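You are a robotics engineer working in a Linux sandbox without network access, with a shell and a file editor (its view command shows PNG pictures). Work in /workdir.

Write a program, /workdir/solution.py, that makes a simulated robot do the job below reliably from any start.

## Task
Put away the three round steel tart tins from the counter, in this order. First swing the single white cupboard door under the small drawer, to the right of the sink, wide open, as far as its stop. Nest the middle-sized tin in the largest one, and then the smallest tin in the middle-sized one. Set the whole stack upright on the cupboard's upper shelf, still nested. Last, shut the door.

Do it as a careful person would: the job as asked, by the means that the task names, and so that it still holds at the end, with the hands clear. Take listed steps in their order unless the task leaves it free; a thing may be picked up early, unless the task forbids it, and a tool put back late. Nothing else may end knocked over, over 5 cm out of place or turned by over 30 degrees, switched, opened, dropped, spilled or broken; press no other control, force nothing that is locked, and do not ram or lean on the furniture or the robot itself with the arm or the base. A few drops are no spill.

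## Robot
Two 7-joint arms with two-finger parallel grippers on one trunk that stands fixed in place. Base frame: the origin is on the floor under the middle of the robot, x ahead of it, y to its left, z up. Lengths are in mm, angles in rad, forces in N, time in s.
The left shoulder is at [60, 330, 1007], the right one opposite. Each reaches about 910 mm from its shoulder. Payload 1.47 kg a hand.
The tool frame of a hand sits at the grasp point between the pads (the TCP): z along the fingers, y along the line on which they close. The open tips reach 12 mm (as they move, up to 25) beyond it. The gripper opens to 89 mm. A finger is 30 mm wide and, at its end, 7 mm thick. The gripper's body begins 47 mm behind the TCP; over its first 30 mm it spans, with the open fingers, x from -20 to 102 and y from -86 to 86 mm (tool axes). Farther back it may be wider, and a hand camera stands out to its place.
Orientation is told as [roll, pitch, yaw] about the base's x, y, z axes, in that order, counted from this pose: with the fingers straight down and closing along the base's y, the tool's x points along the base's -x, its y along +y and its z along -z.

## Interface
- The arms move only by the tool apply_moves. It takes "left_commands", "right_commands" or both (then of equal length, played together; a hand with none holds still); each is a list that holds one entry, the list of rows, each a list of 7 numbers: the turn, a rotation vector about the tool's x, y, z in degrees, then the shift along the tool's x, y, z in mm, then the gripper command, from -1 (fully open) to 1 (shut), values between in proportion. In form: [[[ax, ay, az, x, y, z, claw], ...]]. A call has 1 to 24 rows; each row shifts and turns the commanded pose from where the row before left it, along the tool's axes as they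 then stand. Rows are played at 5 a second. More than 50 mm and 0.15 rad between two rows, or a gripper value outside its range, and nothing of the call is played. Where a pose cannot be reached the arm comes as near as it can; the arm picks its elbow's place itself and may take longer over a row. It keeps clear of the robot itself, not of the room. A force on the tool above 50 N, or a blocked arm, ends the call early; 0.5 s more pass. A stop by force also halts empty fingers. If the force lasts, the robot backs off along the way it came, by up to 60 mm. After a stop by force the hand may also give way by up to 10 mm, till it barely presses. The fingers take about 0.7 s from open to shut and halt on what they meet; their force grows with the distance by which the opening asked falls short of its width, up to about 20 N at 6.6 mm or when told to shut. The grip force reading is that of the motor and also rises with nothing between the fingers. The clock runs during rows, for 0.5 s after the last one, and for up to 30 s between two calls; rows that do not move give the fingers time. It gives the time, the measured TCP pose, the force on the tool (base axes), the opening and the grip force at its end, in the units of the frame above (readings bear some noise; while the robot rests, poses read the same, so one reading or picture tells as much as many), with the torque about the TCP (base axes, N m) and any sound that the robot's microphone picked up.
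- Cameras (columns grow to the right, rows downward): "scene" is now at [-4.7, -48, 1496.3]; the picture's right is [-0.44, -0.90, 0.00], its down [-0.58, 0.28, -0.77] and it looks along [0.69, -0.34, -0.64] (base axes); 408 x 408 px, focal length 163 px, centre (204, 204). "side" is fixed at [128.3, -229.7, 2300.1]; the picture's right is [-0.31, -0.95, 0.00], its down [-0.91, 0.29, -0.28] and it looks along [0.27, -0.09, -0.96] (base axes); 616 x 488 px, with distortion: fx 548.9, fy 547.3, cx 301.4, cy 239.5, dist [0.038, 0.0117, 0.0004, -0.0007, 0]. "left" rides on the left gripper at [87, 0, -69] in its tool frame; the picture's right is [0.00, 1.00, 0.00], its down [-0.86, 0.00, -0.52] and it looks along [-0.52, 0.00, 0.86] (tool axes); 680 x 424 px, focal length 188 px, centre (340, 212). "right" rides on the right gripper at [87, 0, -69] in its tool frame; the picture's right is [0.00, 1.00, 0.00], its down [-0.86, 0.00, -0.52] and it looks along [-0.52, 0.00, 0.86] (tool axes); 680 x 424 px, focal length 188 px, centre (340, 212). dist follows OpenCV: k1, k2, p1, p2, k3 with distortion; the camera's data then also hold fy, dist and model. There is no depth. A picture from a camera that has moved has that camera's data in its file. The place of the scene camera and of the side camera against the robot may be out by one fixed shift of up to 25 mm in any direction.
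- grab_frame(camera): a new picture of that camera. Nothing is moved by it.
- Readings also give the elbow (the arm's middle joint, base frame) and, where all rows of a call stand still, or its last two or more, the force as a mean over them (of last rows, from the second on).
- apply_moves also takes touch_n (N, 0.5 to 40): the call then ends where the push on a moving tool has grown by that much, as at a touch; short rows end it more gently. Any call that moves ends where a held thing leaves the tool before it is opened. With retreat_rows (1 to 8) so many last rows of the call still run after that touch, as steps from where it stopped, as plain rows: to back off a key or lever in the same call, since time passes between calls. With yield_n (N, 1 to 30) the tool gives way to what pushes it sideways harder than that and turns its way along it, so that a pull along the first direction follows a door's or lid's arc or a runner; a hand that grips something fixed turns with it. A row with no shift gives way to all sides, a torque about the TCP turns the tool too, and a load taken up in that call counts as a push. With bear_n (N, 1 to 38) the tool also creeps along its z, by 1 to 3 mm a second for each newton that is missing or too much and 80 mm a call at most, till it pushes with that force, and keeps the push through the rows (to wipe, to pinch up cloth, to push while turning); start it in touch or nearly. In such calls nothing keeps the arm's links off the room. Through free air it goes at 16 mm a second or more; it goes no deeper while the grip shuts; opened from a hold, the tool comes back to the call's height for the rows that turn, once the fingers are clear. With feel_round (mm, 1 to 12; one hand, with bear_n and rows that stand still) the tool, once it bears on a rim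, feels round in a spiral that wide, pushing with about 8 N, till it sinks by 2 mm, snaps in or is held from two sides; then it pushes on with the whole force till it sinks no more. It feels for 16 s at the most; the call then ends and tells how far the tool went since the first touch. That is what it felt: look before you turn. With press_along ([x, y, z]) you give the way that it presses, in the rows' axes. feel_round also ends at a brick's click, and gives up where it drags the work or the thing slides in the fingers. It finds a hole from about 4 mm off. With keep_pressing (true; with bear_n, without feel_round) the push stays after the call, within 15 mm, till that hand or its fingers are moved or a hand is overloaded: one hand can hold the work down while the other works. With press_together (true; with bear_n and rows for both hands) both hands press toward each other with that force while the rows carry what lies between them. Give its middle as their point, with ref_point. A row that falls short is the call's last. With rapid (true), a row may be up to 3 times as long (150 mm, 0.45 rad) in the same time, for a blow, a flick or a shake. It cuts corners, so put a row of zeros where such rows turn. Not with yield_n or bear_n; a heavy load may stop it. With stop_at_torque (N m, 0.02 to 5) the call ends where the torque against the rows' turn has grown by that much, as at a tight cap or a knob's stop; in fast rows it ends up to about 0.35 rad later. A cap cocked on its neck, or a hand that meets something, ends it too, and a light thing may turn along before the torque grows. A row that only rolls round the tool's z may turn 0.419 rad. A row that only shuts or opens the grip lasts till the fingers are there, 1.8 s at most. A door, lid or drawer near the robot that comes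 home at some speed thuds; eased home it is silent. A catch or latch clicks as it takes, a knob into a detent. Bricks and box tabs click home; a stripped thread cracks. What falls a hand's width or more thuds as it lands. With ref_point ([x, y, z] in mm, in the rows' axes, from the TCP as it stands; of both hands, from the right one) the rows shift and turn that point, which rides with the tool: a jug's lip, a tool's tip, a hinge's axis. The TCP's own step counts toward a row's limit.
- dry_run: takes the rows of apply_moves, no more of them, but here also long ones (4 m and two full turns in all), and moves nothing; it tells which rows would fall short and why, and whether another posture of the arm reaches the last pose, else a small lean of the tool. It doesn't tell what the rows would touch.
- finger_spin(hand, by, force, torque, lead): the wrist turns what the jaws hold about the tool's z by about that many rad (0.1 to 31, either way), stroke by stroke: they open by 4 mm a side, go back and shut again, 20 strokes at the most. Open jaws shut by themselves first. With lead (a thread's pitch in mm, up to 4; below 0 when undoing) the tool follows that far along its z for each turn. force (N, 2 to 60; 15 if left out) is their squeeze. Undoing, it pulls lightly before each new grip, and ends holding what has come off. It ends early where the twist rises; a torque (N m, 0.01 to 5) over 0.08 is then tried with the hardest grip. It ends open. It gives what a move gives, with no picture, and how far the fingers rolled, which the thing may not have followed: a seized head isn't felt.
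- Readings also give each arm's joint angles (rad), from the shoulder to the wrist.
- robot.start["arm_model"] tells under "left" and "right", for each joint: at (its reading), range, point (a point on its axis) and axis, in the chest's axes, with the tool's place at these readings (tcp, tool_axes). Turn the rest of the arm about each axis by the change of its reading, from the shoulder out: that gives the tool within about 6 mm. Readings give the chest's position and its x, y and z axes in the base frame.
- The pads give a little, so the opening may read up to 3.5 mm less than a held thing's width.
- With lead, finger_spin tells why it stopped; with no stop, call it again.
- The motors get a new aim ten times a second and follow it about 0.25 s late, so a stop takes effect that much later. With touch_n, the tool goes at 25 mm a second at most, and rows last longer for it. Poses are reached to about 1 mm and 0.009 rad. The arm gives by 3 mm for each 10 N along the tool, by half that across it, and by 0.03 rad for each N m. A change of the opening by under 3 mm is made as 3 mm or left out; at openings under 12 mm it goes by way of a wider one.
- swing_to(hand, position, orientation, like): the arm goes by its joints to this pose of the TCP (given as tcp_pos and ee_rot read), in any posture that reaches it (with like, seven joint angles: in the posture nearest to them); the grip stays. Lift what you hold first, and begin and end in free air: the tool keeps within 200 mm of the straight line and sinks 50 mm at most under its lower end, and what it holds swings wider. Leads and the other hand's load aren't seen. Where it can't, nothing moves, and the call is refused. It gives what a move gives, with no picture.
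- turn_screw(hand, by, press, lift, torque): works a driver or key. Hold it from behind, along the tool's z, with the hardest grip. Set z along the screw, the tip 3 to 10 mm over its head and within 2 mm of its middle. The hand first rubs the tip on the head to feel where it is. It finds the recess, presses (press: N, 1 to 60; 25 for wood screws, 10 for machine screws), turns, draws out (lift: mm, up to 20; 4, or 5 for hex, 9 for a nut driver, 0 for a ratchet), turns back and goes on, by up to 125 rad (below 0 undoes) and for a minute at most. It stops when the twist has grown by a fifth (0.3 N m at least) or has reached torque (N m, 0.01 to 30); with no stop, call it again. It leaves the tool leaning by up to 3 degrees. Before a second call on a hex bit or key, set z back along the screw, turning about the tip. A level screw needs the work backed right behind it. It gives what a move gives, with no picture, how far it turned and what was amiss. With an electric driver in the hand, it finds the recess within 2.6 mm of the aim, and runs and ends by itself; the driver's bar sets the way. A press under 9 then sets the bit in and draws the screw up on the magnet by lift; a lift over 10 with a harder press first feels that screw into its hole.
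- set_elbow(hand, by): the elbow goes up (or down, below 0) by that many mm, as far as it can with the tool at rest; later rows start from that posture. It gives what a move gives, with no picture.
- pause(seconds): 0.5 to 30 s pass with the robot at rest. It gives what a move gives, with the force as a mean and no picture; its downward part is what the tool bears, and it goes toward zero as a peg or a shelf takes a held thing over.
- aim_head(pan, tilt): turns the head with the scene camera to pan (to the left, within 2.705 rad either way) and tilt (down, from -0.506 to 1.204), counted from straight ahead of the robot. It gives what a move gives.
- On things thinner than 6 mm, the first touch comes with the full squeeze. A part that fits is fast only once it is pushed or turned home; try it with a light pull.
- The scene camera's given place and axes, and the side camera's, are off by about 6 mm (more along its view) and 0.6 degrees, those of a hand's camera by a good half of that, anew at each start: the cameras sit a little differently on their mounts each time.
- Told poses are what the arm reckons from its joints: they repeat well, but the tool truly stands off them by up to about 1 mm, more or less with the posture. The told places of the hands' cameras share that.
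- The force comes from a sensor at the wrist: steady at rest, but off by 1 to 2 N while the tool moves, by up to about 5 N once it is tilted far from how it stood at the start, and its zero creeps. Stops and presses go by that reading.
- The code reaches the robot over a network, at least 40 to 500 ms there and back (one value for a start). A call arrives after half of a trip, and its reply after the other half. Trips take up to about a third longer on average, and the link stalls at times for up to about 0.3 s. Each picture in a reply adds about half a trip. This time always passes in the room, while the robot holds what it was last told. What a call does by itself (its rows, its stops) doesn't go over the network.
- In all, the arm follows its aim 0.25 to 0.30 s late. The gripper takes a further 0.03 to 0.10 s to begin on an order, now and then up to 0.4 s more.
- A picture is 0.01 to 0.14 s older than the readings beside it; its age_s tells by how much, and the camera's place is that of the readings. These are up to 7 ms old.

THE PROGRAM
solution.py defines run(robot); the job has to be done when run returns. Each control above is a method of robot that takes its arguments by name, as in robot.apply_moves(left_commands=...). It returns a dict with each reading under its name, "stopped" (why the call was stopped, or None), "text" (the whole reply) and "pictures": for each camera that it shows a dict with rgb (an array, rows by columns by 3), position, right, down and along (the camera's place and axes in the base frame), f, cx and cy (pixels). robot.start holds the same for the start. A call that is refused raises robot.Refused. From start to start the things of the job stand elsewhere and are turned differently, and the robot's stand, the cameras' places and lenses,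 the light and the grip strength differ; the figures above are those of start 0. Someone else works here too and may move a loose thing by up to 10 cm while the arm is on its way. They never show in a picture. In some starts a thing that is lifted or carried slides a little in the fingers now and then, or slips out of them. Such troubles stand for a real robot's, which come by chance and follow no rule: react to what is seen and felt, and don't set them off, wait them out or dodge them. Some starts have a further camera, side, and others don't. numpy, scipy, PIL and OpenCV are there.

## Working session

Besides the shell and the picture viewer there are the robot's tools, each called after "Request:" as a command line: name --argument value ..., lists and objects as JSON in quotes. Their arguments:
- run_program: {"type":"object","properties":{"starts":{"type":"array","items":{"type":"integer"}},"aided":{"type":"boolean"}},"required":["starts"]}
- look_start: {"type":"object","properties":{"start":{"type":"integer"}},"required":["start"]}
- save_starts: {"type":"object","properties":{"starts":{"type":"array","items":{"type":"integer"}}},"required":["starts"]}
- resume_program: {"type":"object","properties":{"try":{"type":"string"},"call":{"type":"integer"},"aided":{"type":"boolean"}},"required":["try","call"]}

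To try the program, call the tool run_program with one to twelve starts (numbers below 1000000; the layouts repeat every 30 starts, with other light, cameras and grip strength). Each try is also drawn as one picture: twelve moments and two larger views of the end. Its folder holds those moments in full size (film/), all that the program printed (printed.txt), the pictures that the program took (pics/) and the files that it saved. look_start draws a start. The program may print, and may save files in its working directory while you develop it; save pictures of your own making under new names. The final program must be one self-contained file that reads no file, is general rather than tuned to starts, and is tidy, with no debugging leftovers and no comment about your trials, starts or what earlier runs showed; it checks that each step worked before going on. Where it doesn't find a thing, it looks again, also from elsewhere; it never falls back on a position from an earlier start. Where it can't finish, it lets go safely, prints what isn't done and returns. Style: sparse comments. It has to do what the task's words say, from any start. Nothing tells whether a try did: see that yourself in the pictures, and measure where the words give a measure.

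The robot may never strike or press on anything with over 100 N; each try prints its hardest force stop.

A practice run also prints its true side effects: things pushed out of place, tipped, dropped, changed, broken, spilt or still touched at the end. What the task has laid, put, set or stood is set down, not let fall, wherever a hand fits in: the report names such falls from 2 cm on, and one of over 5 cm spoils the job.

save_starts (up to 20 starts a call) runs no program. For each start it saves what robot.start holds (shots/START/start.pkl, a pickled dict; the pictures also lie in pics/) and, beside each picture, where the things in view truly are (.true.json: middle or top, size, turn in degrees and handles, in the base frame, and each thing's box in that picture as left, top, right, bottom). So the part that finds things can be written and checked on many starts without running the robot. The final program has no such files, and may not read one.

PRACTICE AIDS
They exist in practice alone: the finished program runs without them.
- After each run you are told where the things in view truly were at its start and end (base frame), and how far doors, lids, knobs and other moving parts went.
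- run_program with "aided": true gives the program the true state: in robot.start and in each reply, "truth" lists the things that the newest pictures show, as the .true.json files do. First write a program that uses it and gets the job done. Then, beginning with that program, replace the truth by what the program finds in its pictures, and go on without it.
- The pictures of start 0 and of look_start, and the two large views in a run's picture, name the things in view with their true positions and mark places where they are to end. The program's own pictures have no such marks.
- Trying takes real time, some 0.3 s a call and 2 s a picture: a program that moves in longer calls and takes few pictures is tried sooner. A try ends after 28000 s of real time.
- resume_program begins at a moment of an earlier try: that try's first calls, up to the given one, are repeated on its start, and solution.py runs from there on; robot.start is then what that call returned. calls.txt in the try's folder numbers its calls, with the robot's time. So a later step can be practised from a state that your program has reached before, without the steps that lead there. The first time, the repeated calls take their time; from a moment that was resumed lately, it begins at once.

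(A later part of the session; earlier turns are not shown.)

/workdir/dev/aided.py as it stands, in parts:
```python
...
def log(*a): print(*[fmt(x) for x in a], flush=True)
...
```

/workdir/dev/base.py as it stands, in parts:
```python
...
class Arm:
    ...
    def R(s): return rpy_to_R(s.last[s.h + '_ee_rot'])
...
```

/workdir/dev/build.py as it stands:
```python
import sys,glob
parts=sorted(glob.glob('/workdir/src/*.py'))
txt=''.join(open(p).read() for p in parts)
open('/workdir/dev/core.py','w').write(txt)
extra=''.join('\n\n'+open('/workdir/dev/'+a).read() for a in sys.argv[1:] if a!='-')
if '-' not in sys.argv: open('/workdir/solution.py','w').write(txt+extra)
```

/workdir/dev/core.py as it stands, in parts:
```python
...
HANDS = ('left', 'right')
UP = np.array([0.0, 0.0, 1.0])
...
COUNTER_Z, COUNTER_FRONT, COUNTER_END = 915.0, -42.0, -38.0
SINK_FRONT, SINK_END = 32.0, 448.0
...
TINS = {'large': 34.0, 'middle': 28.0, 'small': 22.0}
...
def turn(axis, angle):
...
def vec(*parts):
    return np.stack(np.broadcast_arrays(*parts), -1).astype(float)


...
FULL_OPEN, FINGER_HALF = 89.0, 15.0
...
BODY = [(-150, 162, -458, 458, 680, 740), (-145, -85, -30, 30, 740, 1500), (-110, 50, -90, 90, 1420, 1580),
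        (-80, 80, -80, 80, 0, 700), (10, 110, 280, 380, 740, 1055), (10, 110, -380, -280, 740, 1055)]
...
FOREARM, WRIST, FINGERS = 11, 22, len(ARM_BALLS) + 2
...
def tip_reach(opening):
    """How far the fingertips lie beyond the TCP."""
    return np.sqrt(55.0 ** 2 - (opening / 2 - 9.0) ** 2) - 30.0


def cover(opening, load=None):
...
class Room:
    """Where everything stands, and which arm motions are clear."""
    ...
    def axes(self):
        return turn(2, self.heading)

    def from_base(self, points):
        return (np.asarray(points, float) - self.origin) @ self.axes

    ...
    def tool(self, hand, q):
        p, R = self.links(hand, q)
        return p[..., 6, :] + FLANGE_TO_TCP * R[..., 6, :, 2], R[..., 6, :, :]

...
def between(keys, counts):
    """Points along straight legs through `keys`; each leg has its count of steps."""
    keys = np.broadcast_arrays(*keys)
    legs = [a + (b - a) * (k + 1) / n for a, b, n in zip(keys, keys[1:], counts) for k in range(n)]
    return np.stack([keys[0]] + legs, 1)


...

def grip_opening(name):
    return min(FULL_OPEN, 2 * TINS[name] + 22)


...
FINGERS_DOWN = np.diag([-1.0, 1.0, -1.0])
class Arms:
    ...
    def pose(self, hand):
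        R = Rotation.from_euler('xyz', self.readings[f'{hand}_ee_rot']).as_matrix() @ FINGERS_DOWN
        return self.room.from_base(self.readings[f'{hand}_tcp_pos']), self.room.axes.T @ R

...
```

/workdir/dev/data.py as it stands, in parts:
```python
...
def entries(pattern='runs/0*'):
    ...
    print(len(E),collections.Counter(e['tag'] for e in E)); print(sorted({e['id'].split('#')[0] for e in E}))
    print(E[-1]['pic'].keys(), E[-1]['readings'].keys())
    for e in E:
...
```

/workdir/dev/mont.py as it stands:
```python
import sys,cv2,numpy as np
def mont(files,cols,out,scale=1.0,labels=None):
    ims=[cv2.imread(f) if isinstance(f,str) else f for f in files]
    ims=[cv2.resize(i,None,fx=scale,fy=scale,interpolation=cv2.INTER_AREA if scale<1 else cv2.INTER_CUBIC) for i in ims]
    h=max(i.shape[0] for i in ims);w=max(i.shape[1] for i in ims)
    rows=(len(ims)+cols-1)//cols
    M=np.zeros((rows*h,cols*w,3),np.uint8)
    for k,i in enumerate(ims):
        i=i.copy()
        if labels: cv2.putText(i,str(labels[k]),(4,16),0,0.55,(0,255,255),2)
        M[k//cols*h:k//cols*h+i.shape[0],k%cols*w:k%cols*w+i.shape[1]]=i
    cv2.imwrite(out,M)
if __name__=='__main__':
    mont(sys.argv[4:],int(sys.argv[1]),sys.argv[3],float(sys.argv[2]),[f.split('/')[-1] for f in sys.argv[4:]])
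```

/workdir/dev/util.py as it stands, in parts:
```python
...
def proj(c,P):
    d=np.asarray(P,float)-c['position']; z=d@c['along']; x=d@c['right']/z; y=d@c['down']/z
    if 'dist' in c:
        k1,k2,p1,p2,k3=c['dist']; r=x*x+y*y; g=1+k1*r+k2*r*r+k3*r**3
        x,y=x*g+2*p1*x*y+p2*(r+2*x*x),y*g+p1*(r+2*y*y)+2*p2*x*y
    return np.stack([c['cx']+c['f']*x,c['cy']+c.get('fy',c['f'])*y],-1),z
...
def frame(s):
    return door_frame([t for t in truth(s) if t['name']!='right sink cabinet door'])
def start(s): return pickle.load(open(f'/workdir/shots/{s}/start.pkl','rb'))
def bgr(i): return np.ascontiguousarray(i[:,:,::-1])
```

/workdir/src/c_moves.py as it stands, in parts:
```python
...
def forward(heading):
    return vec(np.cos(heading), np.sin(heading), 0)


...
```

View /workdir/view/m.png

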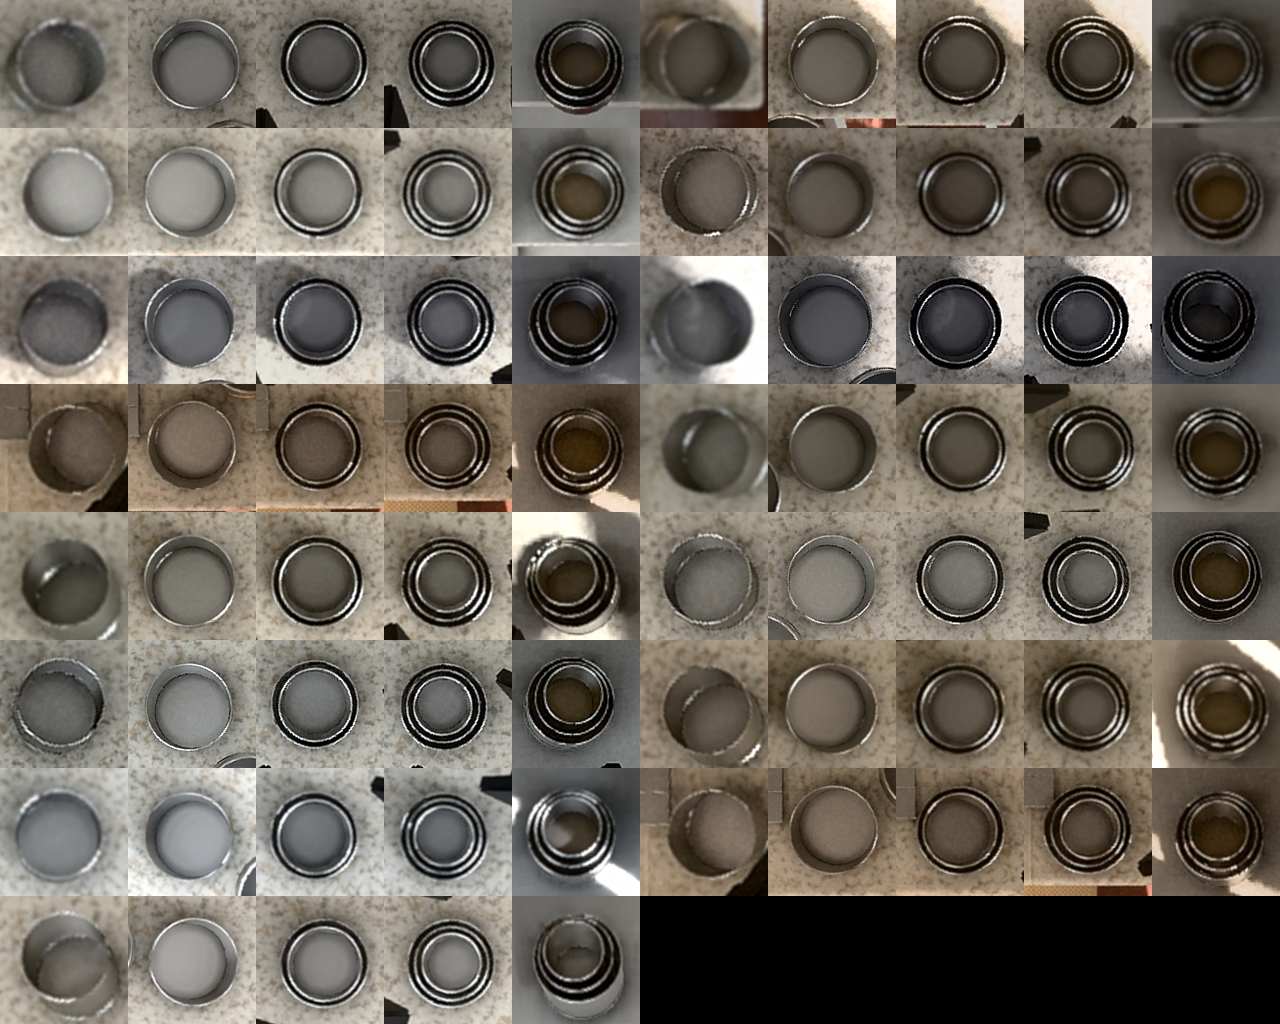

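```bash
cd /workdir && export OMP_NUM_THREADS=1 && cat > dev/v3.py <<'E'
from data import *
from core import *
E=entries('runs/019*'); ims=[]
def toolpose(e):
    h=e['camera']; R=Rotation.from_euler('xyz',e['readings'][h+'_ee_rot']).as_matrix()@FINGERS_DOWN
    return np.array(e['readings'][h+'_tcp_pos']),R,e['readings'][h+'_opening']
for k in ('019s0#5','019s0#19','019s1#0','019s22#0','019s7#8','019s11#15'):
    e=[x for x in E if x['id']==k][0]; p,R,o=toolpose(e)
    x0,y0=200,225
    im=cv2.resize((255*(bgr(e['pic']['rgb'])[y0:y0+150,x0:x0+140]/255.)**0.6).astype('u1'),None,fx=3,fy=3,interpolation=cv2.INTER_CUBIC)
    t=tip_reach(o)
    for s in (1,-1):
        for a,b in (((15,0,0),(-15,0,0)),((15,0,0),(15,7,0)),((-15,0,0),(-15,0,-35)),((15,0,0),(15,0,-35)),((15,7,0),(15,7,-35))):
            P=np.array([(q[0],s*(o/2+q[1]),t+q[2]) for q in (a,b)])@R.T+p
            px=(proj(e['pic'],P)[0]-[x0,y0])*3
            cv2.line(im,tuple(px[0].astype(int)),tuple(px[1].astype(int)),(0,0,255),1)
    cv2.putText(im,f'{k} {o}',(4,16),0,.5,(0,255,255),1); ims.append(im)
mont(ims,3,'view/m.png')
E
./py dev/v3.py
```

```text
(no output)
```

View /workdir/view/m.png

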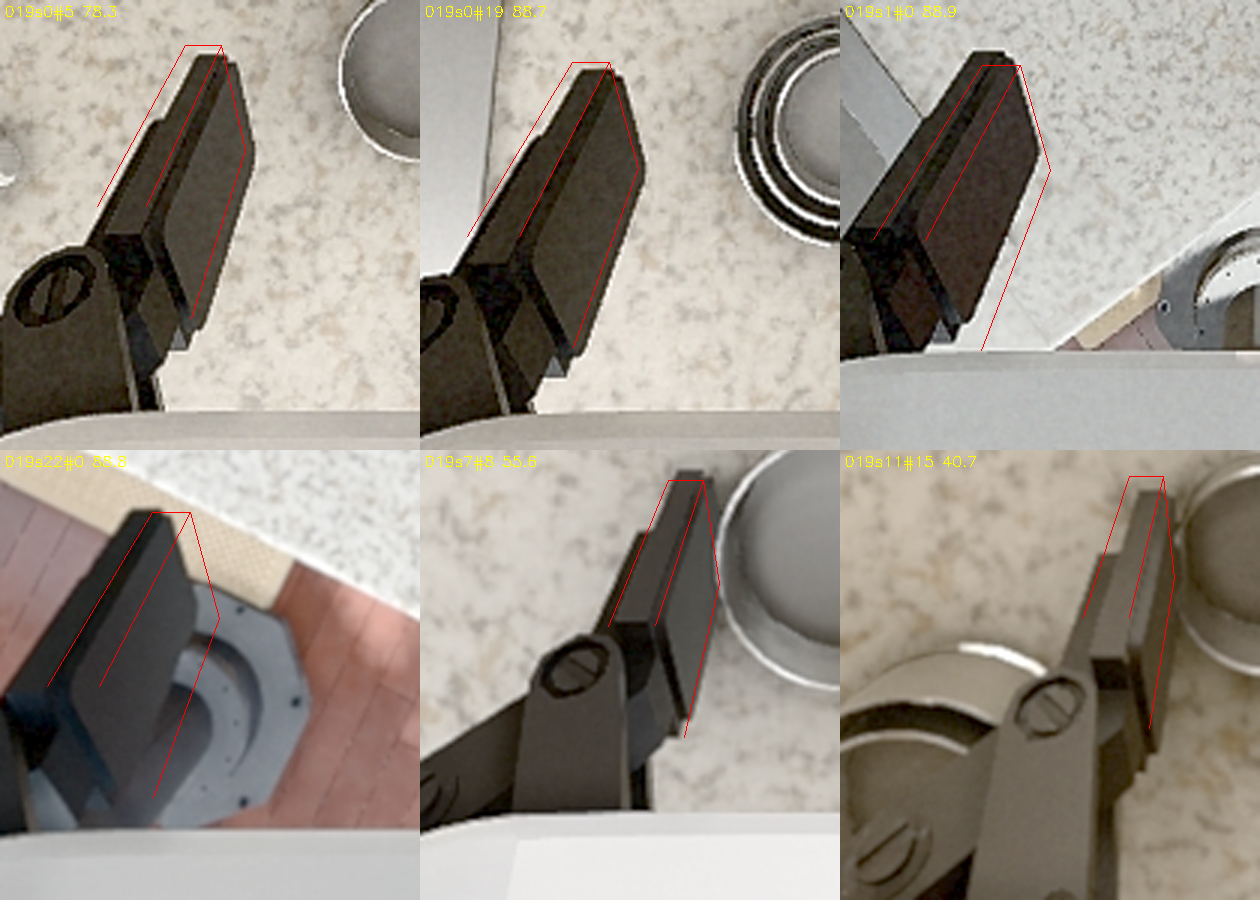

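```bash
cd /workdir && export OMP_NUM_THREADS=1 && cat > src/e0_picture.py <<'E'
# ---------------------------------------------------------------- pictures

FINGERTIP = np.array([(15.5, 6, -15), (15.5, 6, 0), (15.5, 1, 0), (14, 0, -1), (-14, 0, -1), (-15, 0, -30)])


def climb(score, start, reach, count):
    """The best values within `reach` of `start`, and their score: a grid of `count` a side, then ever finer ones."""
    best, reach = np.array(start, float), np.array(reach, float)
    for count in (count, 5, 5, 5):
        grid = best + reach * np.stack(np.meshgrid(*[np.linspace(-1, 1, count)] * len(best)), -1).reshape(-1, len(best))
        scores = score(grid)
        best, reach = grid[scores.argmax()], reach * 2 / (count - 1)
    return best, scores.max()


class Picture:
    """A camera's picture with the robot's own parts blanked out, placed in the cupboard's frame."""

    def __init__(self, data, room):
        self.data, self.room = data, room
        self.position = np.array(data['position'], float)
        self.directions = np.array([data['right'], data['down'], data['along']], float)
        self.focus = np.array([data['f'], data.get('fy', data['f'])])
        self.middle = np.array([data['cx'], data['cy']]) - 0.5
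        self.colour = np.log(cv2.GaussianBlur(np.asarray(data['rgb'], np.float32), (0, 0), 0.5) + 8)
        self.grey = self.colour[..., 1].copy()

    @property
    def place(self):
        return self.room.from_base(self.position)

    def pixels(self, points):
        seen = (points - self.place) @ (self.directions @ self.room.axes).T
        return self.middle + self.focus * seen[..., :2] / np.maximum(seen[..., 2:], 1)

    def rays(self, pixels):
        """Lines of sight in the robot's axes."""
        flat = (pixels - self.middle) / self.focus
        return vec(flat[..., 0], flat[..., 1], 1) @ self.directions

    def at(self, pixels):
        return ndimage.map_coordinates(self.grey, [pixels[..., 1], pixels[..., 0]], order=1, cval=np.nan)

    def across(self, curve, offsets):
        """The brightness beside each piece of a curve, so many pixels to its right."""
        pixels = self.pixels(curve)
        along = np.diff(pixels, axis=-2)
        normal = along[..., ::-1] * [-1, 1] / (np.linalg.norm(along, axis=-1, keepdims=True) + 1e-9)
        return [self.at(pixels[..., :-1, :] + along / 2 + offset * normal) for offset in offsets]

    def blank(self, corners):
        """Blank out a solid, given by points on its outline."""
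        if ((corners - self.place) @ self.room.axes.T @ self.directions[2]).min() > 10:
            hull = cv2.convexHull(self.pixels(corners).round().astype(np.int32))
            self.grey[cv2.fillConvexPoly(np.zeros(self.grey.shape, np.uint8), hull, 1) > 0] = np.nan

    def fit_fingertips(self, p, R, opening):
        """How far the hand's camera truly sits from its told place, in the tool's axes, and how clearly that shows."""
        outline = between(list(FINGERTIP[:, None]), (4, 3, 1, 6, 6))[0] + [0, opening / 2, tip_reach(opening)]

        def score(shifts):
            total = 0
            for side in (1, -1):
                outside, inside = self.across(p + (outline * [1, side, 1] - shifts[:, None]) @ R.T, (side, -side))
                total = total + np.nan_to_num(np.tanh(outside - inside)).mean(-1) / 2
            return total
        return climb(score, np.zeros(3), [10, 10, 10], 15)


E
./py dev/build.py - ; cat > dev/v4.py <<'E'
from data import *
from core import *
import collections,time
E=[e for e in entries('runs/01[789]*')]
def toolpose(e):
    h=e['camera']; R=Rotation.from_euler('xyz',e['readings'][h+'_ee_rot']).as_matrix()@FINGERS_DOWN; r=e['room']
    return r.from_base(e['readings'][h+'_tcp_pos']),r.axes.T@R,e['readings'][h+'_opening']
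if __name__=='__main__':
    G=collections.defaultdict(list)
    for e in E:
        if e['tag'] in('view','look','stack','knob'):
            sh,sc=Picture(e['pic'],e['room']).fit_fingertips(*toolpose(e))
            G[e['id'].split('#')[0],e['camera']].append((e['tag'],sh,sc,toolpose(e)[2]))
    M=[]
    for k,v in G.items():
        best=max(v,key=lambda x:x[2]); d=np.array([x[1]-best[1] for x in v]); M.append(best[1])
        print(k,best[1].round(1),'%.2f'%best[2],' '.join('%s%.2f/%.1f'%(x[0][0],x[2],np.linalg.norm(x[1]-best[1])) for x in v[:12]))
    print(np.mean(M,0),np.std(M,0))
E
time ./py dev/v4.py
```

```text
('017s17', 'left') [ 2.9 -1.4  0.4] 0.66 v0.60/1.6 v0.61/1.6 k0.64/1.3 k0.66/0.0
('017s17', 'right') [ 0.5 -2.1  0.5] 0.83 l0.82/0.5 l0.82/0.5 l0.75/0.2 s0.80/0.6 l0.83/0.5 l0.80/0.4 l0.75/0.7 s0.83/0.0 l0.82/1.3 l0.82/1.1 l0.75/1.6
('017s19', 'left') [ 0.7 -1.1  1.6] 0.69 v0.34/16.3 v0.36/3.3 k0.64/0.8 k0.69/0.0 l0.33/1.9 l0.43/1.8 l0.41/2.4
('017s19', 'right') [-2.5  0.4  0.9] 0.60 l0.23/6.0 l0.23/1.1 l0.29/1.4 s0.46/0.6 l0.54/0.5 l0.60/0.0 l0.58/0.4 s0.41/1.5
('017s2', 'left') [-0.4 -1.6  5.2] 0.77 v0.65/0.4 v0.67/0.4 k0.69/1.7 k0.68/1.5 l0.67/1.0 l0.70/1.1 l0.68/1.0 s0.73/1.7 l0.74/0.9 l0.74/0.9 l0.65/1.8 s0.68/1.5
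('017s27', 'right') [ 1.6 -2.   0.7] 0.66 v0.64/1.2 v0.59/1.6 k0.65/0.7 k0.66/0.0
('018s1', 'right') [ 0.   3.9 -5.2] 0.76 v0.76/0.0 v0.74/0.3
('018s13', 'right') [ 0.5  0.4 -0. ] 0.55 v0.55/0.0 v0.53/1.3
('018s13', 'left') [ 2.7 -1.4  0.4] 0.75 k0.63/1.0 k0.69/1.5 l0.72/0.9 l0.71/0.4 l0.65/1.1 v0.60/0.6 l0.74/0.8 l0.74/1.0 l0.68/0.4 s0.71/1.5 l0.74/1.0 l0.67/0.6
('018s18', 'left') [0.9 0.7 3.9] 0.74 v0.46/2.2 v0.48/0.9 k0.67/0.9 k0.74/0.0
('018s18', 'right') [0.9 1.1 1.1] 0.87 l0.87/0.0 l0.87/0.7 l0.82/0.5 s0.80/0.8 l0.72/0.7 l0.71/1.3 l0.73/0.9 s0.76/1.9 l0.83/0.8 l0.85/1.7 l0.81/0.7
('018s24', 'left') [ 0.5 -2.5  0.2] 0.63 v0.63/0.0 v0.62/0.8
('018s24', 'right') [-3.4  4.3  6.6] 0.73 k0.56/2.3 k0.58/2.6 l0.67/1.0 l0.65/1.3 l0.71/0.5 l0.64/1.3 l0.66/1.1 l0.71/0.9 v0.62/1.0 l0.66/0.6 l0.73/0.0 l0.73/1.0
('018s27', 'right') [ 1.8 -2.1  0.2] 0.77 v0.61/0.9 v0.63/1.4 k0.51/2.4 k0.56/0.8 l0.73/0.5 l0.71/0.8 l0.66/0.5 s0.74/0.4 l0.77/0.0 l0.76/0.4 l0.70/0.4 s0.76/0.6
('018s3', 'right') [ 1.2  2.  -0.2] 0.52 v0.52/0.0 v0.52/0.6
('018s3', 'left') [1.8 0.  0.7] 0.81 k0.67/0.4 k0.72/0.8 l0.76/0.9 l0.74/0.9 l0.67/0.9 s0.70/1.0 l0.76/1.0 l0.72/0.9 l0.65/1.0 s0.69/1.2 l0.81/0.0 l0.81/2.4
('018s7', 'right') [-3.9 -3.6 -1.8] 0.69 v0.69/0.0 v0.67/2.2 k0.57/1.5 k0.53/1.1
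('018s7', 'left') [-0.7 -0.9 -1.8] 0.81 l0.77/0.3 l0.78/0.6 l0.71/0.3 s0.75/0.3 l0.79/0.8 l0.80/1.3 l0.74/0.7 s0.77/1.2 l0.77/0.4 l0.80/0.6 l0.73/0.8 v0.79/1.6
('018s8', 'right') [2.3 1.6 5.7] 0.68 v0.62/0.6 v0.62/0.9 k0.63/1.2 k0.68/0.0
('018s8', 'left') [-0.5  2.3  6.6] 0.81 l0.59/1.0 l0.63/1.2 l0.63/1.1 v0.43/1.3 l0.74/0.4 l0.75/0.7 l0.68/0.8 s0.77/0.3 l0.79/0.8 l0.79/0.6 l0.73/0.4 s0.78/1.1
('019s0', 'right') [ 0.9 -2.   0.5] 0.78 v0.70/0.4 v0.69/0.6 k0.66/1.0 k0.62/0.9 l0.73/1.0 l0.76/3.6 l0.69/0.7 s0.77/0.8 l0.74/1.1 l0.74/0.9 l0.67/1.6 s0.75/1.2
('019s1', 'right') [ 0.4  3.6 -4.6] 0.80 v0.75/0.3 v0.74/0.5 k0.60/0.8 k0.63/1.3 l0.72/0.7 l0.72/0.8 l0.71/0.5 s0.77/1.0 l0.77/1.2 l0.76/0.9 l0.72/1.0 s0.77/1.1
('019s11', 'right') [0.4 0.7 5.5] 0.48 v0.48/0.0 v0.47/1.8 k0.41/1.6 k0.43/1.1
('019s11', 'left') [ 0.  -3.   4.5] 0.71 l0.53/0.7 l0.50/0.8 l0.43/0.8 s0.64/1.0 l0.57/1.2 l0.63/1.2 l0.61/0.9 s0.64/1.8 v0.60/0.2 v0.71/0.0 l0.65/0.0 l0.61/0.3
('019s22', 'right') [-0.7  4.3  0. ] 0.82 v0.66/1.2 v0.64/1.0 k0.69/1.9 k0.71/1.6 l0.80/1.4 l0.75/1.6 l0.79/2.1 l0.80/2.8 s0.79/1.0 l0.81/0.6 l0.82/0.0 l0.80/0.8
('019s27', 'right') [ 1.8 -2.5  2.3] 0.78 v0.60/2.6 v0.65/2.5 k0.71/2.3 k0.76/2.0 l0.76/2.7 l0.76/3.5 l0.68/2.6 s0.78/1.9 l0.77/2.2 l0.76/2.8 l0.69/2.3 s0.78/0.0
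('019s7', 'right') [-3.4 -3.4 -1.6] 0.68 v0.68/0.0 v0.66/0.8 k0.55/1.6 k0.60/0.5
('019s7', 'left') [-0.9 -0.7 -2.5] 0.79 l0.77/0.6 l0.78/0.6 l0.71/1.1 s0.75/1.1 l0.74/0.3 l0.74/0.4 l0.68/0.8 s0.70/1.7 l0.79/0.4 l0.79/0.0 l0.70/0.2
[ 0.19 -0.18  1.07] [1.74 2.32 3.03]
real	0m15.318s
user	0m13.387s
sys	0m1.815s
```

```bash
cd /workdir && export OMP_NUM_THREADS=1 && cat > dev/v5.py <<'E'
from data import *
E=entries('runs/01[789]*'); ims=[]
for run in ('017s19','018s8','019s11','019s22','018s24','019s27'):
    es=[e for e in E if e['id'].startswith(run+'#')]
    g=[i for i,e in enumerate(es) if e['tag']=='sight']
    for i in (g[0]-1,g[0],g[-1]-1,g[-1]):
        im=bgr(es[i]['pic']['rgb'])[205:325,275:405]
        im=cv2.resize(im,None,fx=2.4,fy=2.4,interpolation=cv2.INTER_CUBIC); cv2.putText(im,es[i]['id']+es[i]['tag'],(4,16),0,.5,(0,255,255),1); ims.append(im)
mont(ims[:16],4,'view/m.png')
E
./py dev/v5.py
```

```text
(no output)
```

View /workdir/view/m.png

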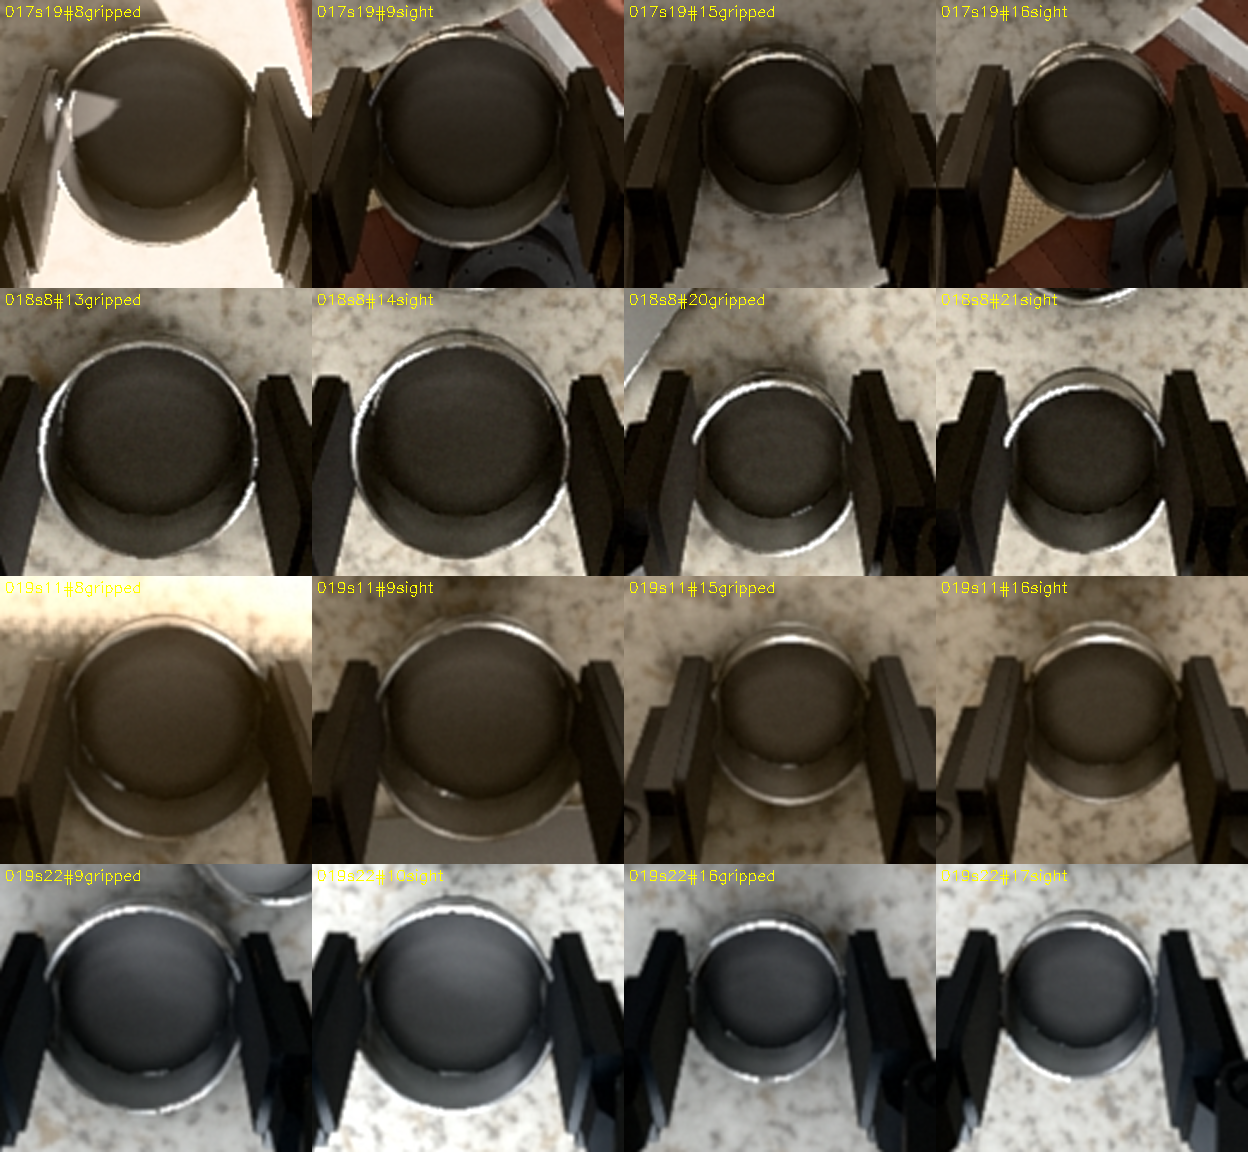

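```bash
cd /workdir && export OMP_NUM_THREADS=1 && python3 - <<'E'
p='/workdir/src/e0_picture.py'; s=open(p).read()
a=s.index("def climb"); b=s.index("class Picture")
s=s[:a]+'''def climb(score, start, reach, count):
    """The best values near `start`, and their score: a grid of `count` a side within `reach`, then ever finer ones."""
    best, reach = np.array(start, float), np.array(reach, float)
    for count in (count, 5, 5, 5, 5, 5, 5):
        grid = best + reach * np.stack(np.meshgrid(*[np.linspace(-1, 1, count)] * len(best)), -1).reshape(-1, len(best))
        scores = score(grid)
        best, reach = grid[scores.argmax()], reach * 2.5 / (count - 1)
    return best, scores.max()


def circle(middle, radius, axes=np.eye(3), count=48):
    angles = np.linspace(0, 2 * np.pi, count + 1)
    return middle[..., None, :] + radius * forward(angles) @ np.swapaxes(axes, -1, -2)


'''+s[b:]
open(p,'w').write(s)
E
./py dev/build.py - ; cat > dev/v6.py <<'E'
from v4 import *
import collections
def calibrate(E):
    G=collections.defaultdict(list)
    for e in E:
        if e['tag'] in('view','look','stack','knob'):
            G[e['id'].split('#')[0],e['camera']].append(Picture(e['pic'],e['room']).fit_fingertips(*toolpose(e)))
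    C={}
    for k,v in G.items():
        top=max(x[1] for x in v); good=np.array([x[0] for x in v if x[1]>0.8*top]); C[k]=np.median(good,0)
        print(k,C[k].round(1),good.std(0).round(1))
    return C
if __name__=='__main__': pickle.dump(calibrate(E),open('dev/cal.pkl','wb'))
E
./py dev/v6.py | cut -c1-70 | paste - - ; cat > dev/v7.py <<'E'
from v4 import *
C=pickle.load(open('dev/cal.pkl','rb'))
def pic(e,cal=True):
    P=Picture(e['pic'],e['room']); p,R,o=toolpose(e)
    if cal: P.position=P.position+e['room'].axes@R@C[e['id'].split('#')[0],e['camera']]
    return P
def variants(P,rim,R,kind):
    px=P.focus[0]/np.linalg.norm(rim-P.place)
    def score(u):
        if kind=='ridge':
            d=max(1.3,1.2*px); a,b,c=P.across(circle(u,R-0.6),(-d,0,d)); return np.nan_to_num(np.tanh(3*(b-(a+c)/2))).mean(-1)
        if kind=='edge':
            a,c=P.across(circle(u,R-1.3),(-0.8,0.8)); return np.nan_to_num(np.tanh(3*(c-a))).mean(-1)
        if kind=='min':
            d=max(1.3,1.2*px); a,b,c=P.across(circle(u,R-0.6),(-d,0,d)); return np.nan_to_num(np.tanh(3*(b-np.maximum(a,c)).clip(-.1))).mean(-1)
        if kind=='mix':
            d=max(1.3,1.2*px); a,b,c=P.across(circle(u,R-0.6),(-d,0,d)); return np.nan_to_num(np.tanh(3*(b-a))+np.tanh(4*(b-c).clip(0))).mean(-1)/2
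    return climb(score,rim,[4,4,6],9)
if __name__=='__main__':
  for kind,cal in (('ridge',False),('ridge',True),('edge',True),('min',True),('mix',True)):
    res=collections.defaultdict(list)
    for e in E:
        if e['tag'] not in('look','gripped','sight'): continue
        P=pic(e,cal); p,R,o=toolpose(e)
        for n,f in e['tins'].items():
            if sum(np.linalg.norm(f-g)<15 for g in e['tins'].values())>1: continue
            d=np.linalg.norm(f[:2]-p[:2])
            what='held' if d<25 and e['tag']!='look' else 'look' if d<25 else 'target' if e['tag']=='sight' and n=='large' else None
            if not what: continue
            u,sc=variants(P,f+22*UP,TINS[n],kind)
            h=np.arctan2(R[1,0],R[0,0]); res[what].append([*((u-f-22*UP)@turn(2,h)),sc])
    for w,v in res.items():
        v=np.array(v); print(kind,cal,w,len(v),'mean',v.mean(0).round(2),'sd',v.std(0).round(2),'max',np.abs(v[:,:3]-v[:,:3].mean(0)).max(0).round(1),'minscore',v[:,3].min().round(2))
E
./py dev/v7.py
```

```text
('017s17', 'left') [ 1.7 -0.8  0.1] [0.5 0.4 0.3]	('017s17', 'right') [ 0.7 -2.1  0.2] [0.2 0.2 0.6]
('017s19', 'left') [ 0.3 -1.   1.8] [0.3 0.  0.2]	('017s19', 'right') [-2.5  0.4  1. ] [0.2 0.2 0.2]
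('017s2', 'left') [-0.3 -0.8  5.5] [0.3 0.5 0.6]	('017s27', 'right') [ 2.1 -1.7  0.5] [0.6 0.2 0.7]
('018s1', 'right') [ 0.1  3.9 -5. ] [0.2 0.  0.1]	('018s13', 'right') [0.4 0.8 0.1] [0.3 0.5 0.4]
('018s13', 'left') [ 2.2 -1.3  0.8] [0.4 0.2 0.5]	('018s18', 'left') [0.8 1.1 3.6] [0.1 0.4 0.2]
('018s18', 'right') [0.9 1.  1.3] [0.4 0.4 0.8]	('018s24', 'left') [ 0.5 -2.2  0.4] [0.  0.3 0.2]
('018s24', 'right') [-3.3  4.6  6.3] [0.4 0.3 0.7]	('018s27', 'right') [ 1.9 -2.   0.1] [0.5 0.4 0.3]
('018s3', 'right') [ 1.   2.  -0.1] [0.3 0.  0.1]	('018s3', 'left') [ 1.2 -0.4  0.6] [0.7 0.3 0.6]
('018s7', 'right') [-4.  -3.5 -1.7] [0.9 0.1 1.2]	('018s7', 'left') [-0.8 -0.7 -2.2] [0.4 0.3 0.6]
('018s8', 'right') [2.3 1.6 5.5] [0.5 0.2 0.5]	('018s8', 'left') [-0.5  2.4  6.3] [0.3 0.3 0.6]
('019s0', 'right') [ 1.4 -2.2  0.9] [0.6 0.4 0.8]	('019s1', 'right') [ 0.8  3.7 -4.3] [0.3 0.3 0.5]
('019s11', 'right') [-0.1  0.4  5.9] [0.6 0.3 1.1]	('019s11', 'left') [-0.1 -2.4  5. ] [0.2 0.4 0.5]
('019s22', 'right') [ 0.   4.4 -0.7] [0.5 0.6 0.6]	('019s27', 'right') [ 1.8 -1.7 -0.1] [0.6 0.4 0.8]
('019s7', 'right') [-3.2 -3.6 -1.6] [0.7 0.1 0.5]	('019s7', 'left') [-0.8 -0.8 -2.2] [0.3 0.3 0.5]
ridge False look 109 mean [-0.11  0.18 -1.29  0.78] sd [1.78 2.5  3.67 0.11] max [3.7 5.3 8.2] minscore 0.53
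ridge False held 68 mean [-0.18  0.18 -1.6   0.67] sd [1.85 2.49 3.5  0.11] max [4.1 5.2 8.3] minscore 0.36
ridge False target 16 mean [ 0.15  0.2  -1.25  0.58] sd [1.7  2.48 3.28 0.1 ] max [3.3 4.7 8.2] minscore 0.33
ridge True look 109 mean [ 0.67 -0.27 -2.69  0.78] sd [0.75 0.81 1.07 0.11] max [1.9 1.9 2.8] minscore 0.53
ridge True held 68 mean [ 0.64 -0.11 -2.62  0.67] sd [0.86 0.81 1.26 0.11] max [2.1 2.3 3.8] minscore 0.38
ridge True target 16 mean [ 0.87  0.07 -2.2   0.58] sd [0.8  0.59 0.86 0.1 ] max [2.1 1.3 2.1] minscore 0.33
edge True look 109 mean [ 0.42 -0.3  -3.8   0.95] sd [0.82 0.81 1.89 0.04] max [2.1 1.8 5.7] minscore 0.81
edge True held 68 mean [ 0.36 -0.14 -3.56  0.82] sd [0.9  0.74 1.47 0.08] max [2.4 2.4 3.6] minscore 0.56
edge True target 16 mean [ 1.03  0.04 -2.93  0.75] sd [0.87 0.6  1.17 0.09] max [2.3 1.3 2.8] minscore 0.58
min True look 109 mean [ 1.03 -0.3  -0.93  0.46] sd [0.76 0.86 1.31 0.18] max [1.8 2.4 9.2] minscore 0.11
min True held 68 mean [ 1.02 -0.14 -1.81  0.37] sd [0.93 0.91 1.91 0.16] max [2.2 2.7 6.4] minscore 0.05
min True target 16 mean [ 0.8   0.03 -1.65  0.37] sd [0.81 0.62 0.63 0.12] max [2.  1.3 1.6] minscore 0.11
mix True look 109 mean [ 0.89 -0.26 -1.89  0.74] sd [0.72 0.79 0.91 0.1 ] max [1.7 1.7 2.3] minscore 0.52
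mix True held 68 mean [ 0.77 -0.11 -2.8   0.65] sd [0.85 0.8  1.31 0.09] max [2.  2.2 3.2] minscore 0.42
mix True target 16 mean [ 0.83  0.04 -2.18  0.61] sd [0.8  0.58 0.76 0.1 ] max [2.  1.2 2. ] minscore 0.38
```

```bash
cd /workdir && export OMP_NUM_THREADS=1 && python3 - <<'E'
p='/workdir/src/e0_picture.py'; s=open(p).read()
s=s.replace("FINGERTIP = np.array([(15.5, 6, -15), (15.5, 6, 0), (15.5, 1, 0), (14, 0, -1), (-14, 0, -1), (-15, 0, -30)])",
"FINGERTIP = np.array([(15.3, 6, -16), (15.3, 6, -1), (15.3, 1, -1), (14, 0, -2), (-14, 0, -2), (-15.2, 0, -31)])")
s=s.replace('''def circle(''','''def corners(box):
    return np.array([(x, y, z) for x in box[:2] for y in box[2:4] for z in box[4:]], float)


def circle(''')
s=s.replace('''    def blank(self, corners):
        """Blank out a solid, given by points on its outline."""
        if ((corners - self.place) @ self.room.axes.T @ self.directions[2]).min() > 10:
            hull = cv2.convexHull(self.pixels(corners).round().astype(np.int32))
            self.grey[cv2.fillConvexPoly(np.zeros(self.grey.shape, np.uint8), hull, 1) > 0] = np.nan
''','''    def blank(self, outline):
        if ((outline - self.place) @ self.room.axes.T @ self.directions[2]).min() > 10:
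            hull = cv2.convexHull(self.pixels(outline).round().astype(np.int32))
            self.grey[cv2.fillConvexPoly(np.zeros(self.grey.shape, np.uint8), hull, 1) > 0] = np.nan

    def blank_gripper(self, p, R, opening):
        half, tip = opening / 2, tip_reach(opening)
        for parts in (corners((-14, 15, half + 2, half + 9, tip - 38, tip)),
                      np.vstack([corners((-17, 17, half + 2, half + 26, tip - 50, tip - 34)), corners((-20, 20, 10, 75, -75, -60))]),
                      corners((-20, 38, 0, 45, -75, -47))):
            for side in (1, -1):
                self.blank(p + parts * [1, side, 1] @ R.T)

    def blank_robot(self, own=None):
        for box in BODY:
            self.blank(self.room.from_base(corners(box)))
        table, shape = cover(FULL_OPEN), np.vstack([corners([-0.7, 0.7] * 3), 1.2 * np.eye(3), -1.2 * np.eye(3)])
        for hand in HANDS:
            balls = zip(self.room.balls(hand, self.room.joints[hand], table), table[:, 4])
            for middle, radius in list(balls)[:WRIST if hand == own else None]:
                self.blank(middle + radius * shape)

    def surfaces(self):
        """A spread of downward lines of sight, and how much each looks like red floor and like dark steel."""
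        stride = max(1, round(self.focus[0] / 22))
        v, u = np.mgrid[stride // 2:self.grey.shape[0]:stride, stride // 2:self.grey.shape[1]:stride]
        rays = self.rays(vec(u, v))
        usable = ~np.isnan(self.grey[v, u]) & (rays[..., 2] < -0.35 * np.linalg.norm(rays, axis=-1))
        if usable.sum() < 50:
            return np.empty((0, 3)), np.empty(0), np.empty(0)
        red, green, _ = cv2.blur(self.colour, (3, 3))[v, u][usable].T
        floor = np.clip((red - green - np.percentile(red - green, 15) - 0.14) / 0.1, 0, 1)
        white = np.percentile(green[floor < 0.5], 65)
        return rays[usable], floor, np.clip((white - green - 0.3) / 0.35, 0, 1) * (1 - floor)
''')
open(p,'w').write(s)
open('/workdir/src/e1_eyes.py','w').write('''def place_cupboard(pictures):
    """The cupboard's frame that best explains where the pictures show floor, white fronts, counter and sink.

    Returns its origin and heading, and how well it fits.
    """
    tops, lows, light, sink = [], [], [], []
    for picture in pictures:
        rays, floor, dark = picture.surfaces()
        for points, z in ((tops, COUNTER_Z), (lows, 100)):
            points.append(picture.position + rays * (z - picture.position[2]) / rays[:, 2:])
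        light.append(1 - 3 * floor - 1.3 * dark)
        sink.append(2.5 * dark - 1 + floor)
    tops, lows, light, sink = (np.concatenate(part).astype(np.float32) for part in (tops, lows, light, sink))
    light *= np.abs(lows[:, :2]).max(1) < 1900

    def scores(heading, xs, ys):
        def inside(points, box):
            x, y = (points @ turn(2, heading))[:, :2].T[:, None] + [xs[:, None], ys[:, None]][0] * 0
            return x, y
        top, low = (points @ turn(2, heading) for points in (tops, lows))
        span = lambda values, shifts, a, b: ((values + shifts[:, None] > a) & (values + shifts[:, None] < b)).astype(np.float32)
        counter = span(top[:, 0], xs, COUNTER_FRONT, 900), span(top[:, 1], ys, COUNTER_END, 2500)
        fronts = span(low[:, 0], xs, 0, 2500), span(low[:, 1], ys, -20, 2500)
        basin = span(top[:, 0], xs, SINK_FRONT, 480), span(top[:, 1], ys, SINK_END, 1100)
        both = counter[0] * fronts[0], counter[1] * fronts[1]
        return sum(x * weight @ y.T for (x, y), weight in ((counter, light), (fronts, light), (both, -light), (basin, sink)))

    headings, xs, ys = np.radians(np.arange(-180, 180, 6.0)), np.arange(-1000, -250, 30.0), np.arange(-800, 1200, 30.0)
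    for fine in (3, 1):
        table = np.array([scores(heading, xs, ys) for heading in headings])
        k, i, j = np.unravel_index(table.argmax(), table.shape)
        heading, x, y = headings[k], xs[i], ys[j]
        steps = np.arange(-5, 6) * fine
        headings, xs, ys = heading + steps * 0.006, x + steps * 4.0, y + steps * 4.0
    return -turn(2, heading) @ [x, y, 0], heading, table.max() / np.maximum(light + np.maximum(sink, 0), 0).sum()


''')
E
sed -i '/def inside(points, box):/,/return x, y/d' src/e1_eyes.py
./py dev/build.py - ; cat > dev/v8.py <<'E'
from util import *
from core import *
import time,os
def startpics(s,cams):
    d=start(s); r=Room(); r.joints={h:np.array(d[h+'_joint angles']) for h in HANDS}; out=[]
    for n,c in d['pictures'].items():
        if n not in cams: continue
        P=Picture(c,r); P.blank_robot(n)
        if n in HANDS: P.blank_gripper(*r.tool(n,r.joints[n]),89)
        out.append(P)
    return out
if __name__=='__main__':
  for s in sorted(map(int,os.listdir('shots'))):
    o,h=frame(s%30); line=f'{s:3d}'
    for cams in (('scene','left','right'),('scene','left','right','side'),('scene',)):
        t=time.time(); O,H,q=place_cupboard(startpics(s,cams))
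        c=np.array([0,200,0.]); err=(O+turn(2,H)@c-o-turn(2,h)@c)@turn(2,h)
        line+=f' | {err[0]:5.0f} {err[1]:5.0f} {np.degrees(H-h):6.1f} q{q:.2f}'
    print(line,'%.1fs'%(time.time()-t))
E
./py dev/v8.py
```

```text
  0 |     0    10    0.0 q0.52 |     0    10    0.0 q0.52 |     0    78   -1.0 q0.70 0.1s
  1 |   -10     6    0.0 q0.55 |   -10     0    0.0 q0.56 |     2   -12    0.0 q0.71 0.1s
  2 |    -3    -5    1.0 q0.39 |    -3     7    1.0 q0.41 |    -8    -2    1.9 q0.44 0.1s
  3 |   -20    -3   -1.0 q0.46 |   -20    -3   -1.0 q0.47 |    75    -4    5.2 q0.49 0.1s
  4 |    -5     8    1.0 q0.53 |    -5     8    1.0 q0.53 |    20    -4    1.0 q0.62 0.1s
  5 |   -20    -4    0.0 q0.54 |   -26    10   -1.0 q0.54 |    11   -41    1.0 q0.67 0.1s
  6 |     4   -22    0.0 q0.47 |    -8     8    0.0 q0.48 |     4    37    1.0 q0.58 0.2s
  7 |    -4    -6   -0.9 q0.62 |    -4    -6   -0.9 q0.62 |   -24   -30   -3.0 q0.59 0.2s
  8 |     5     7   -0.9 q0.63 |     5   -17   -0.9 q0.64 |    -4   -69   -2.0 q0.62 0.1s
  9 |    -2    -4    0.0 q0.52 |    -2    -4    0.0 q0.53 |  -292   459  -29.2 q0.67 0.1s
 10 |     4    -2    0.0 q0.45 |     4    -2    0.0 q0.47 |    -3    -3    1.0 q0.49 0.1s
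 11 |   -11     7   -2.0 q0.63 |   -11     7   -2.0 q0.64 |   -14    10    0.1 q0.43 0.2s
 12 |    -4     6   -0.9 q0.61 |    -4     6   -0.9 q0.61 |   -15    18   -0.9 q0.62 0.1s
 13 |    -2     0    0.0 q0.46 |    -2     6    0.0 q0.48 |    26    28    3.1 q0.48 0.1s
 14 |    -4   -16    1.0 q0.55 |    -4   -16    1.0 q0.56 |  -234   336  -19.9 q0.65 0.1s
 15 |    -4     6   -0.9 q0.71 |    -4     6   -0.9 q0.71 |     1     4   -1.1 q0.64 0.1s
 16 |    10    10    0.0 q0.44 |    10    -2    0.0 q0.46 |     9    -3    1.0 q0.49 0.1s
 17 |   -14    -9    0.1 q0.34 |   -13    -5   -0.1 q0.39 |   -44     5    0.9 q0.50 0.1s
 18 |   -20     6   -2.0 q0.39 |   -20     6   -2.0 q0.42 |    33     1    3.0 q0.41 0.2s
 19 |     3     5    2.1 q0.47 |     3     5    2.1 q0.48 |    32   -18    0.0 q0.58 0.1s
 20 |     1     8    1.0 q0.52 |     2    -4    1.0 q0.53 |    -1   -12   -1.0 q0.69 0.1s
 21 |     2    -5   -2.0 q0.61 |     2    -5   -2.0 q0.61 |    30    -6   -0.9 q0.58 0.1s
 22 |    10    -2    2.1 q0.46 |    10     4    2.1 q0.46 |    10     6    0.0 q0.52 0.1s
 23 |   -22    -3   -2.0 q0.67 |   -22    -3   -2.0 q0.67 |   -28    -5   -3.0 q0.63 0.1s
 24 |   -27    10   -5.1 q0.34 |   -47     8   -4.0 q0.36 |  -152    54   -6.9 q0.38 0.1s
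 25 |    11    -5    1.0 q0.47 |    11     7    1.0 q0.49 |    11     7    1.0 q0.63 0.1s
 26 |    32    -5    2.1 q0.40 |    10    -4    0.0 q0.42 |    10     8    0.0 q0.66 0.1s
 27 |     0     6    0.0 q0.60 |     0     6    0.0 q0.60 |   -16     8   -1.0 q0.45 0.1s
 28 |     1    -4    1.0 q0.44 |     1    -4    1.0 q0.45 |   -19   -21   -2.1 q0.57 0.1s
 29 |    -2   -22    0.0 q0.47 |    -2   -22    0.0 q0.48 |     2   -36    2.1 q0.58 0.1s
 32 |    -2     2    0.0 q0.39 |    -2     2    0.0 q0.41 |    16    26   -8.9 q0.61 0.1s
 47 |    -2   -21    0.1 q0.31 |    -7    -5   -0.1 q0.36 |    -2   -19    0.9 q0.48 0.1s
 48 |  -130    65  -14.0 q0.37 |  -130    65  -14.0 q0.39 |    18   -62   16.0 q0.35 0.1s
 54 |   -17     3    0.1 q0.36 |    -8     5   -1.1 q0.38 |   -11    22    0.9 q0.40 0.1s
 57 |   -27    14   -6.0 q0.59 |     0     6    0.0 q0.61 |    -3    62   -1.0 q0.40 0.1s
 62 |     9    -5    1.0 q0.36 |     9    -5    1.0 q0.38 |    21   -36    7.9 q0.48 0.1s
 77 |   -45    -0   -4.0 q0.32 |   -49     3   -5.1 q0.36 |    39    -6    3.0 q0.43 0.1s
 92 |    -2     8    0.0 q0.41 |    -2    -4    0.0 q0.43 |    22    -4    0.0 q0.62 0.1s
```

```bash
cd /workdir && export OMP_NUM_THREADS=1 && cat > dev/v9.py <<'E'
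from v8 import *
ims=[]
for s in map(int,sys.argv[1:]):
    o,h=frame(s%30)
    for P in startpics(s,('scene','left','right')):
        rays,fl,dk=P.surfaces(); im=bgr(P.data['rgb']).copy()
        px=P.pixels(P.position+rays*100)
        for p,f,d in zip(px,fl,dk): cv2.circle(im,tuple(p.round().astype(int)),1,(int(255*d),int(255*(1-f-d)),int(255*f)),-1)
        ims.append(cv2.resize(im,None,fx=0.75,fy=0.75,interpolation=cv2.INTER_AREA))
mont(ims,3,'view/m.png')
E
./py dev/v9.py 48 24 77
```

```text
(no output)
```

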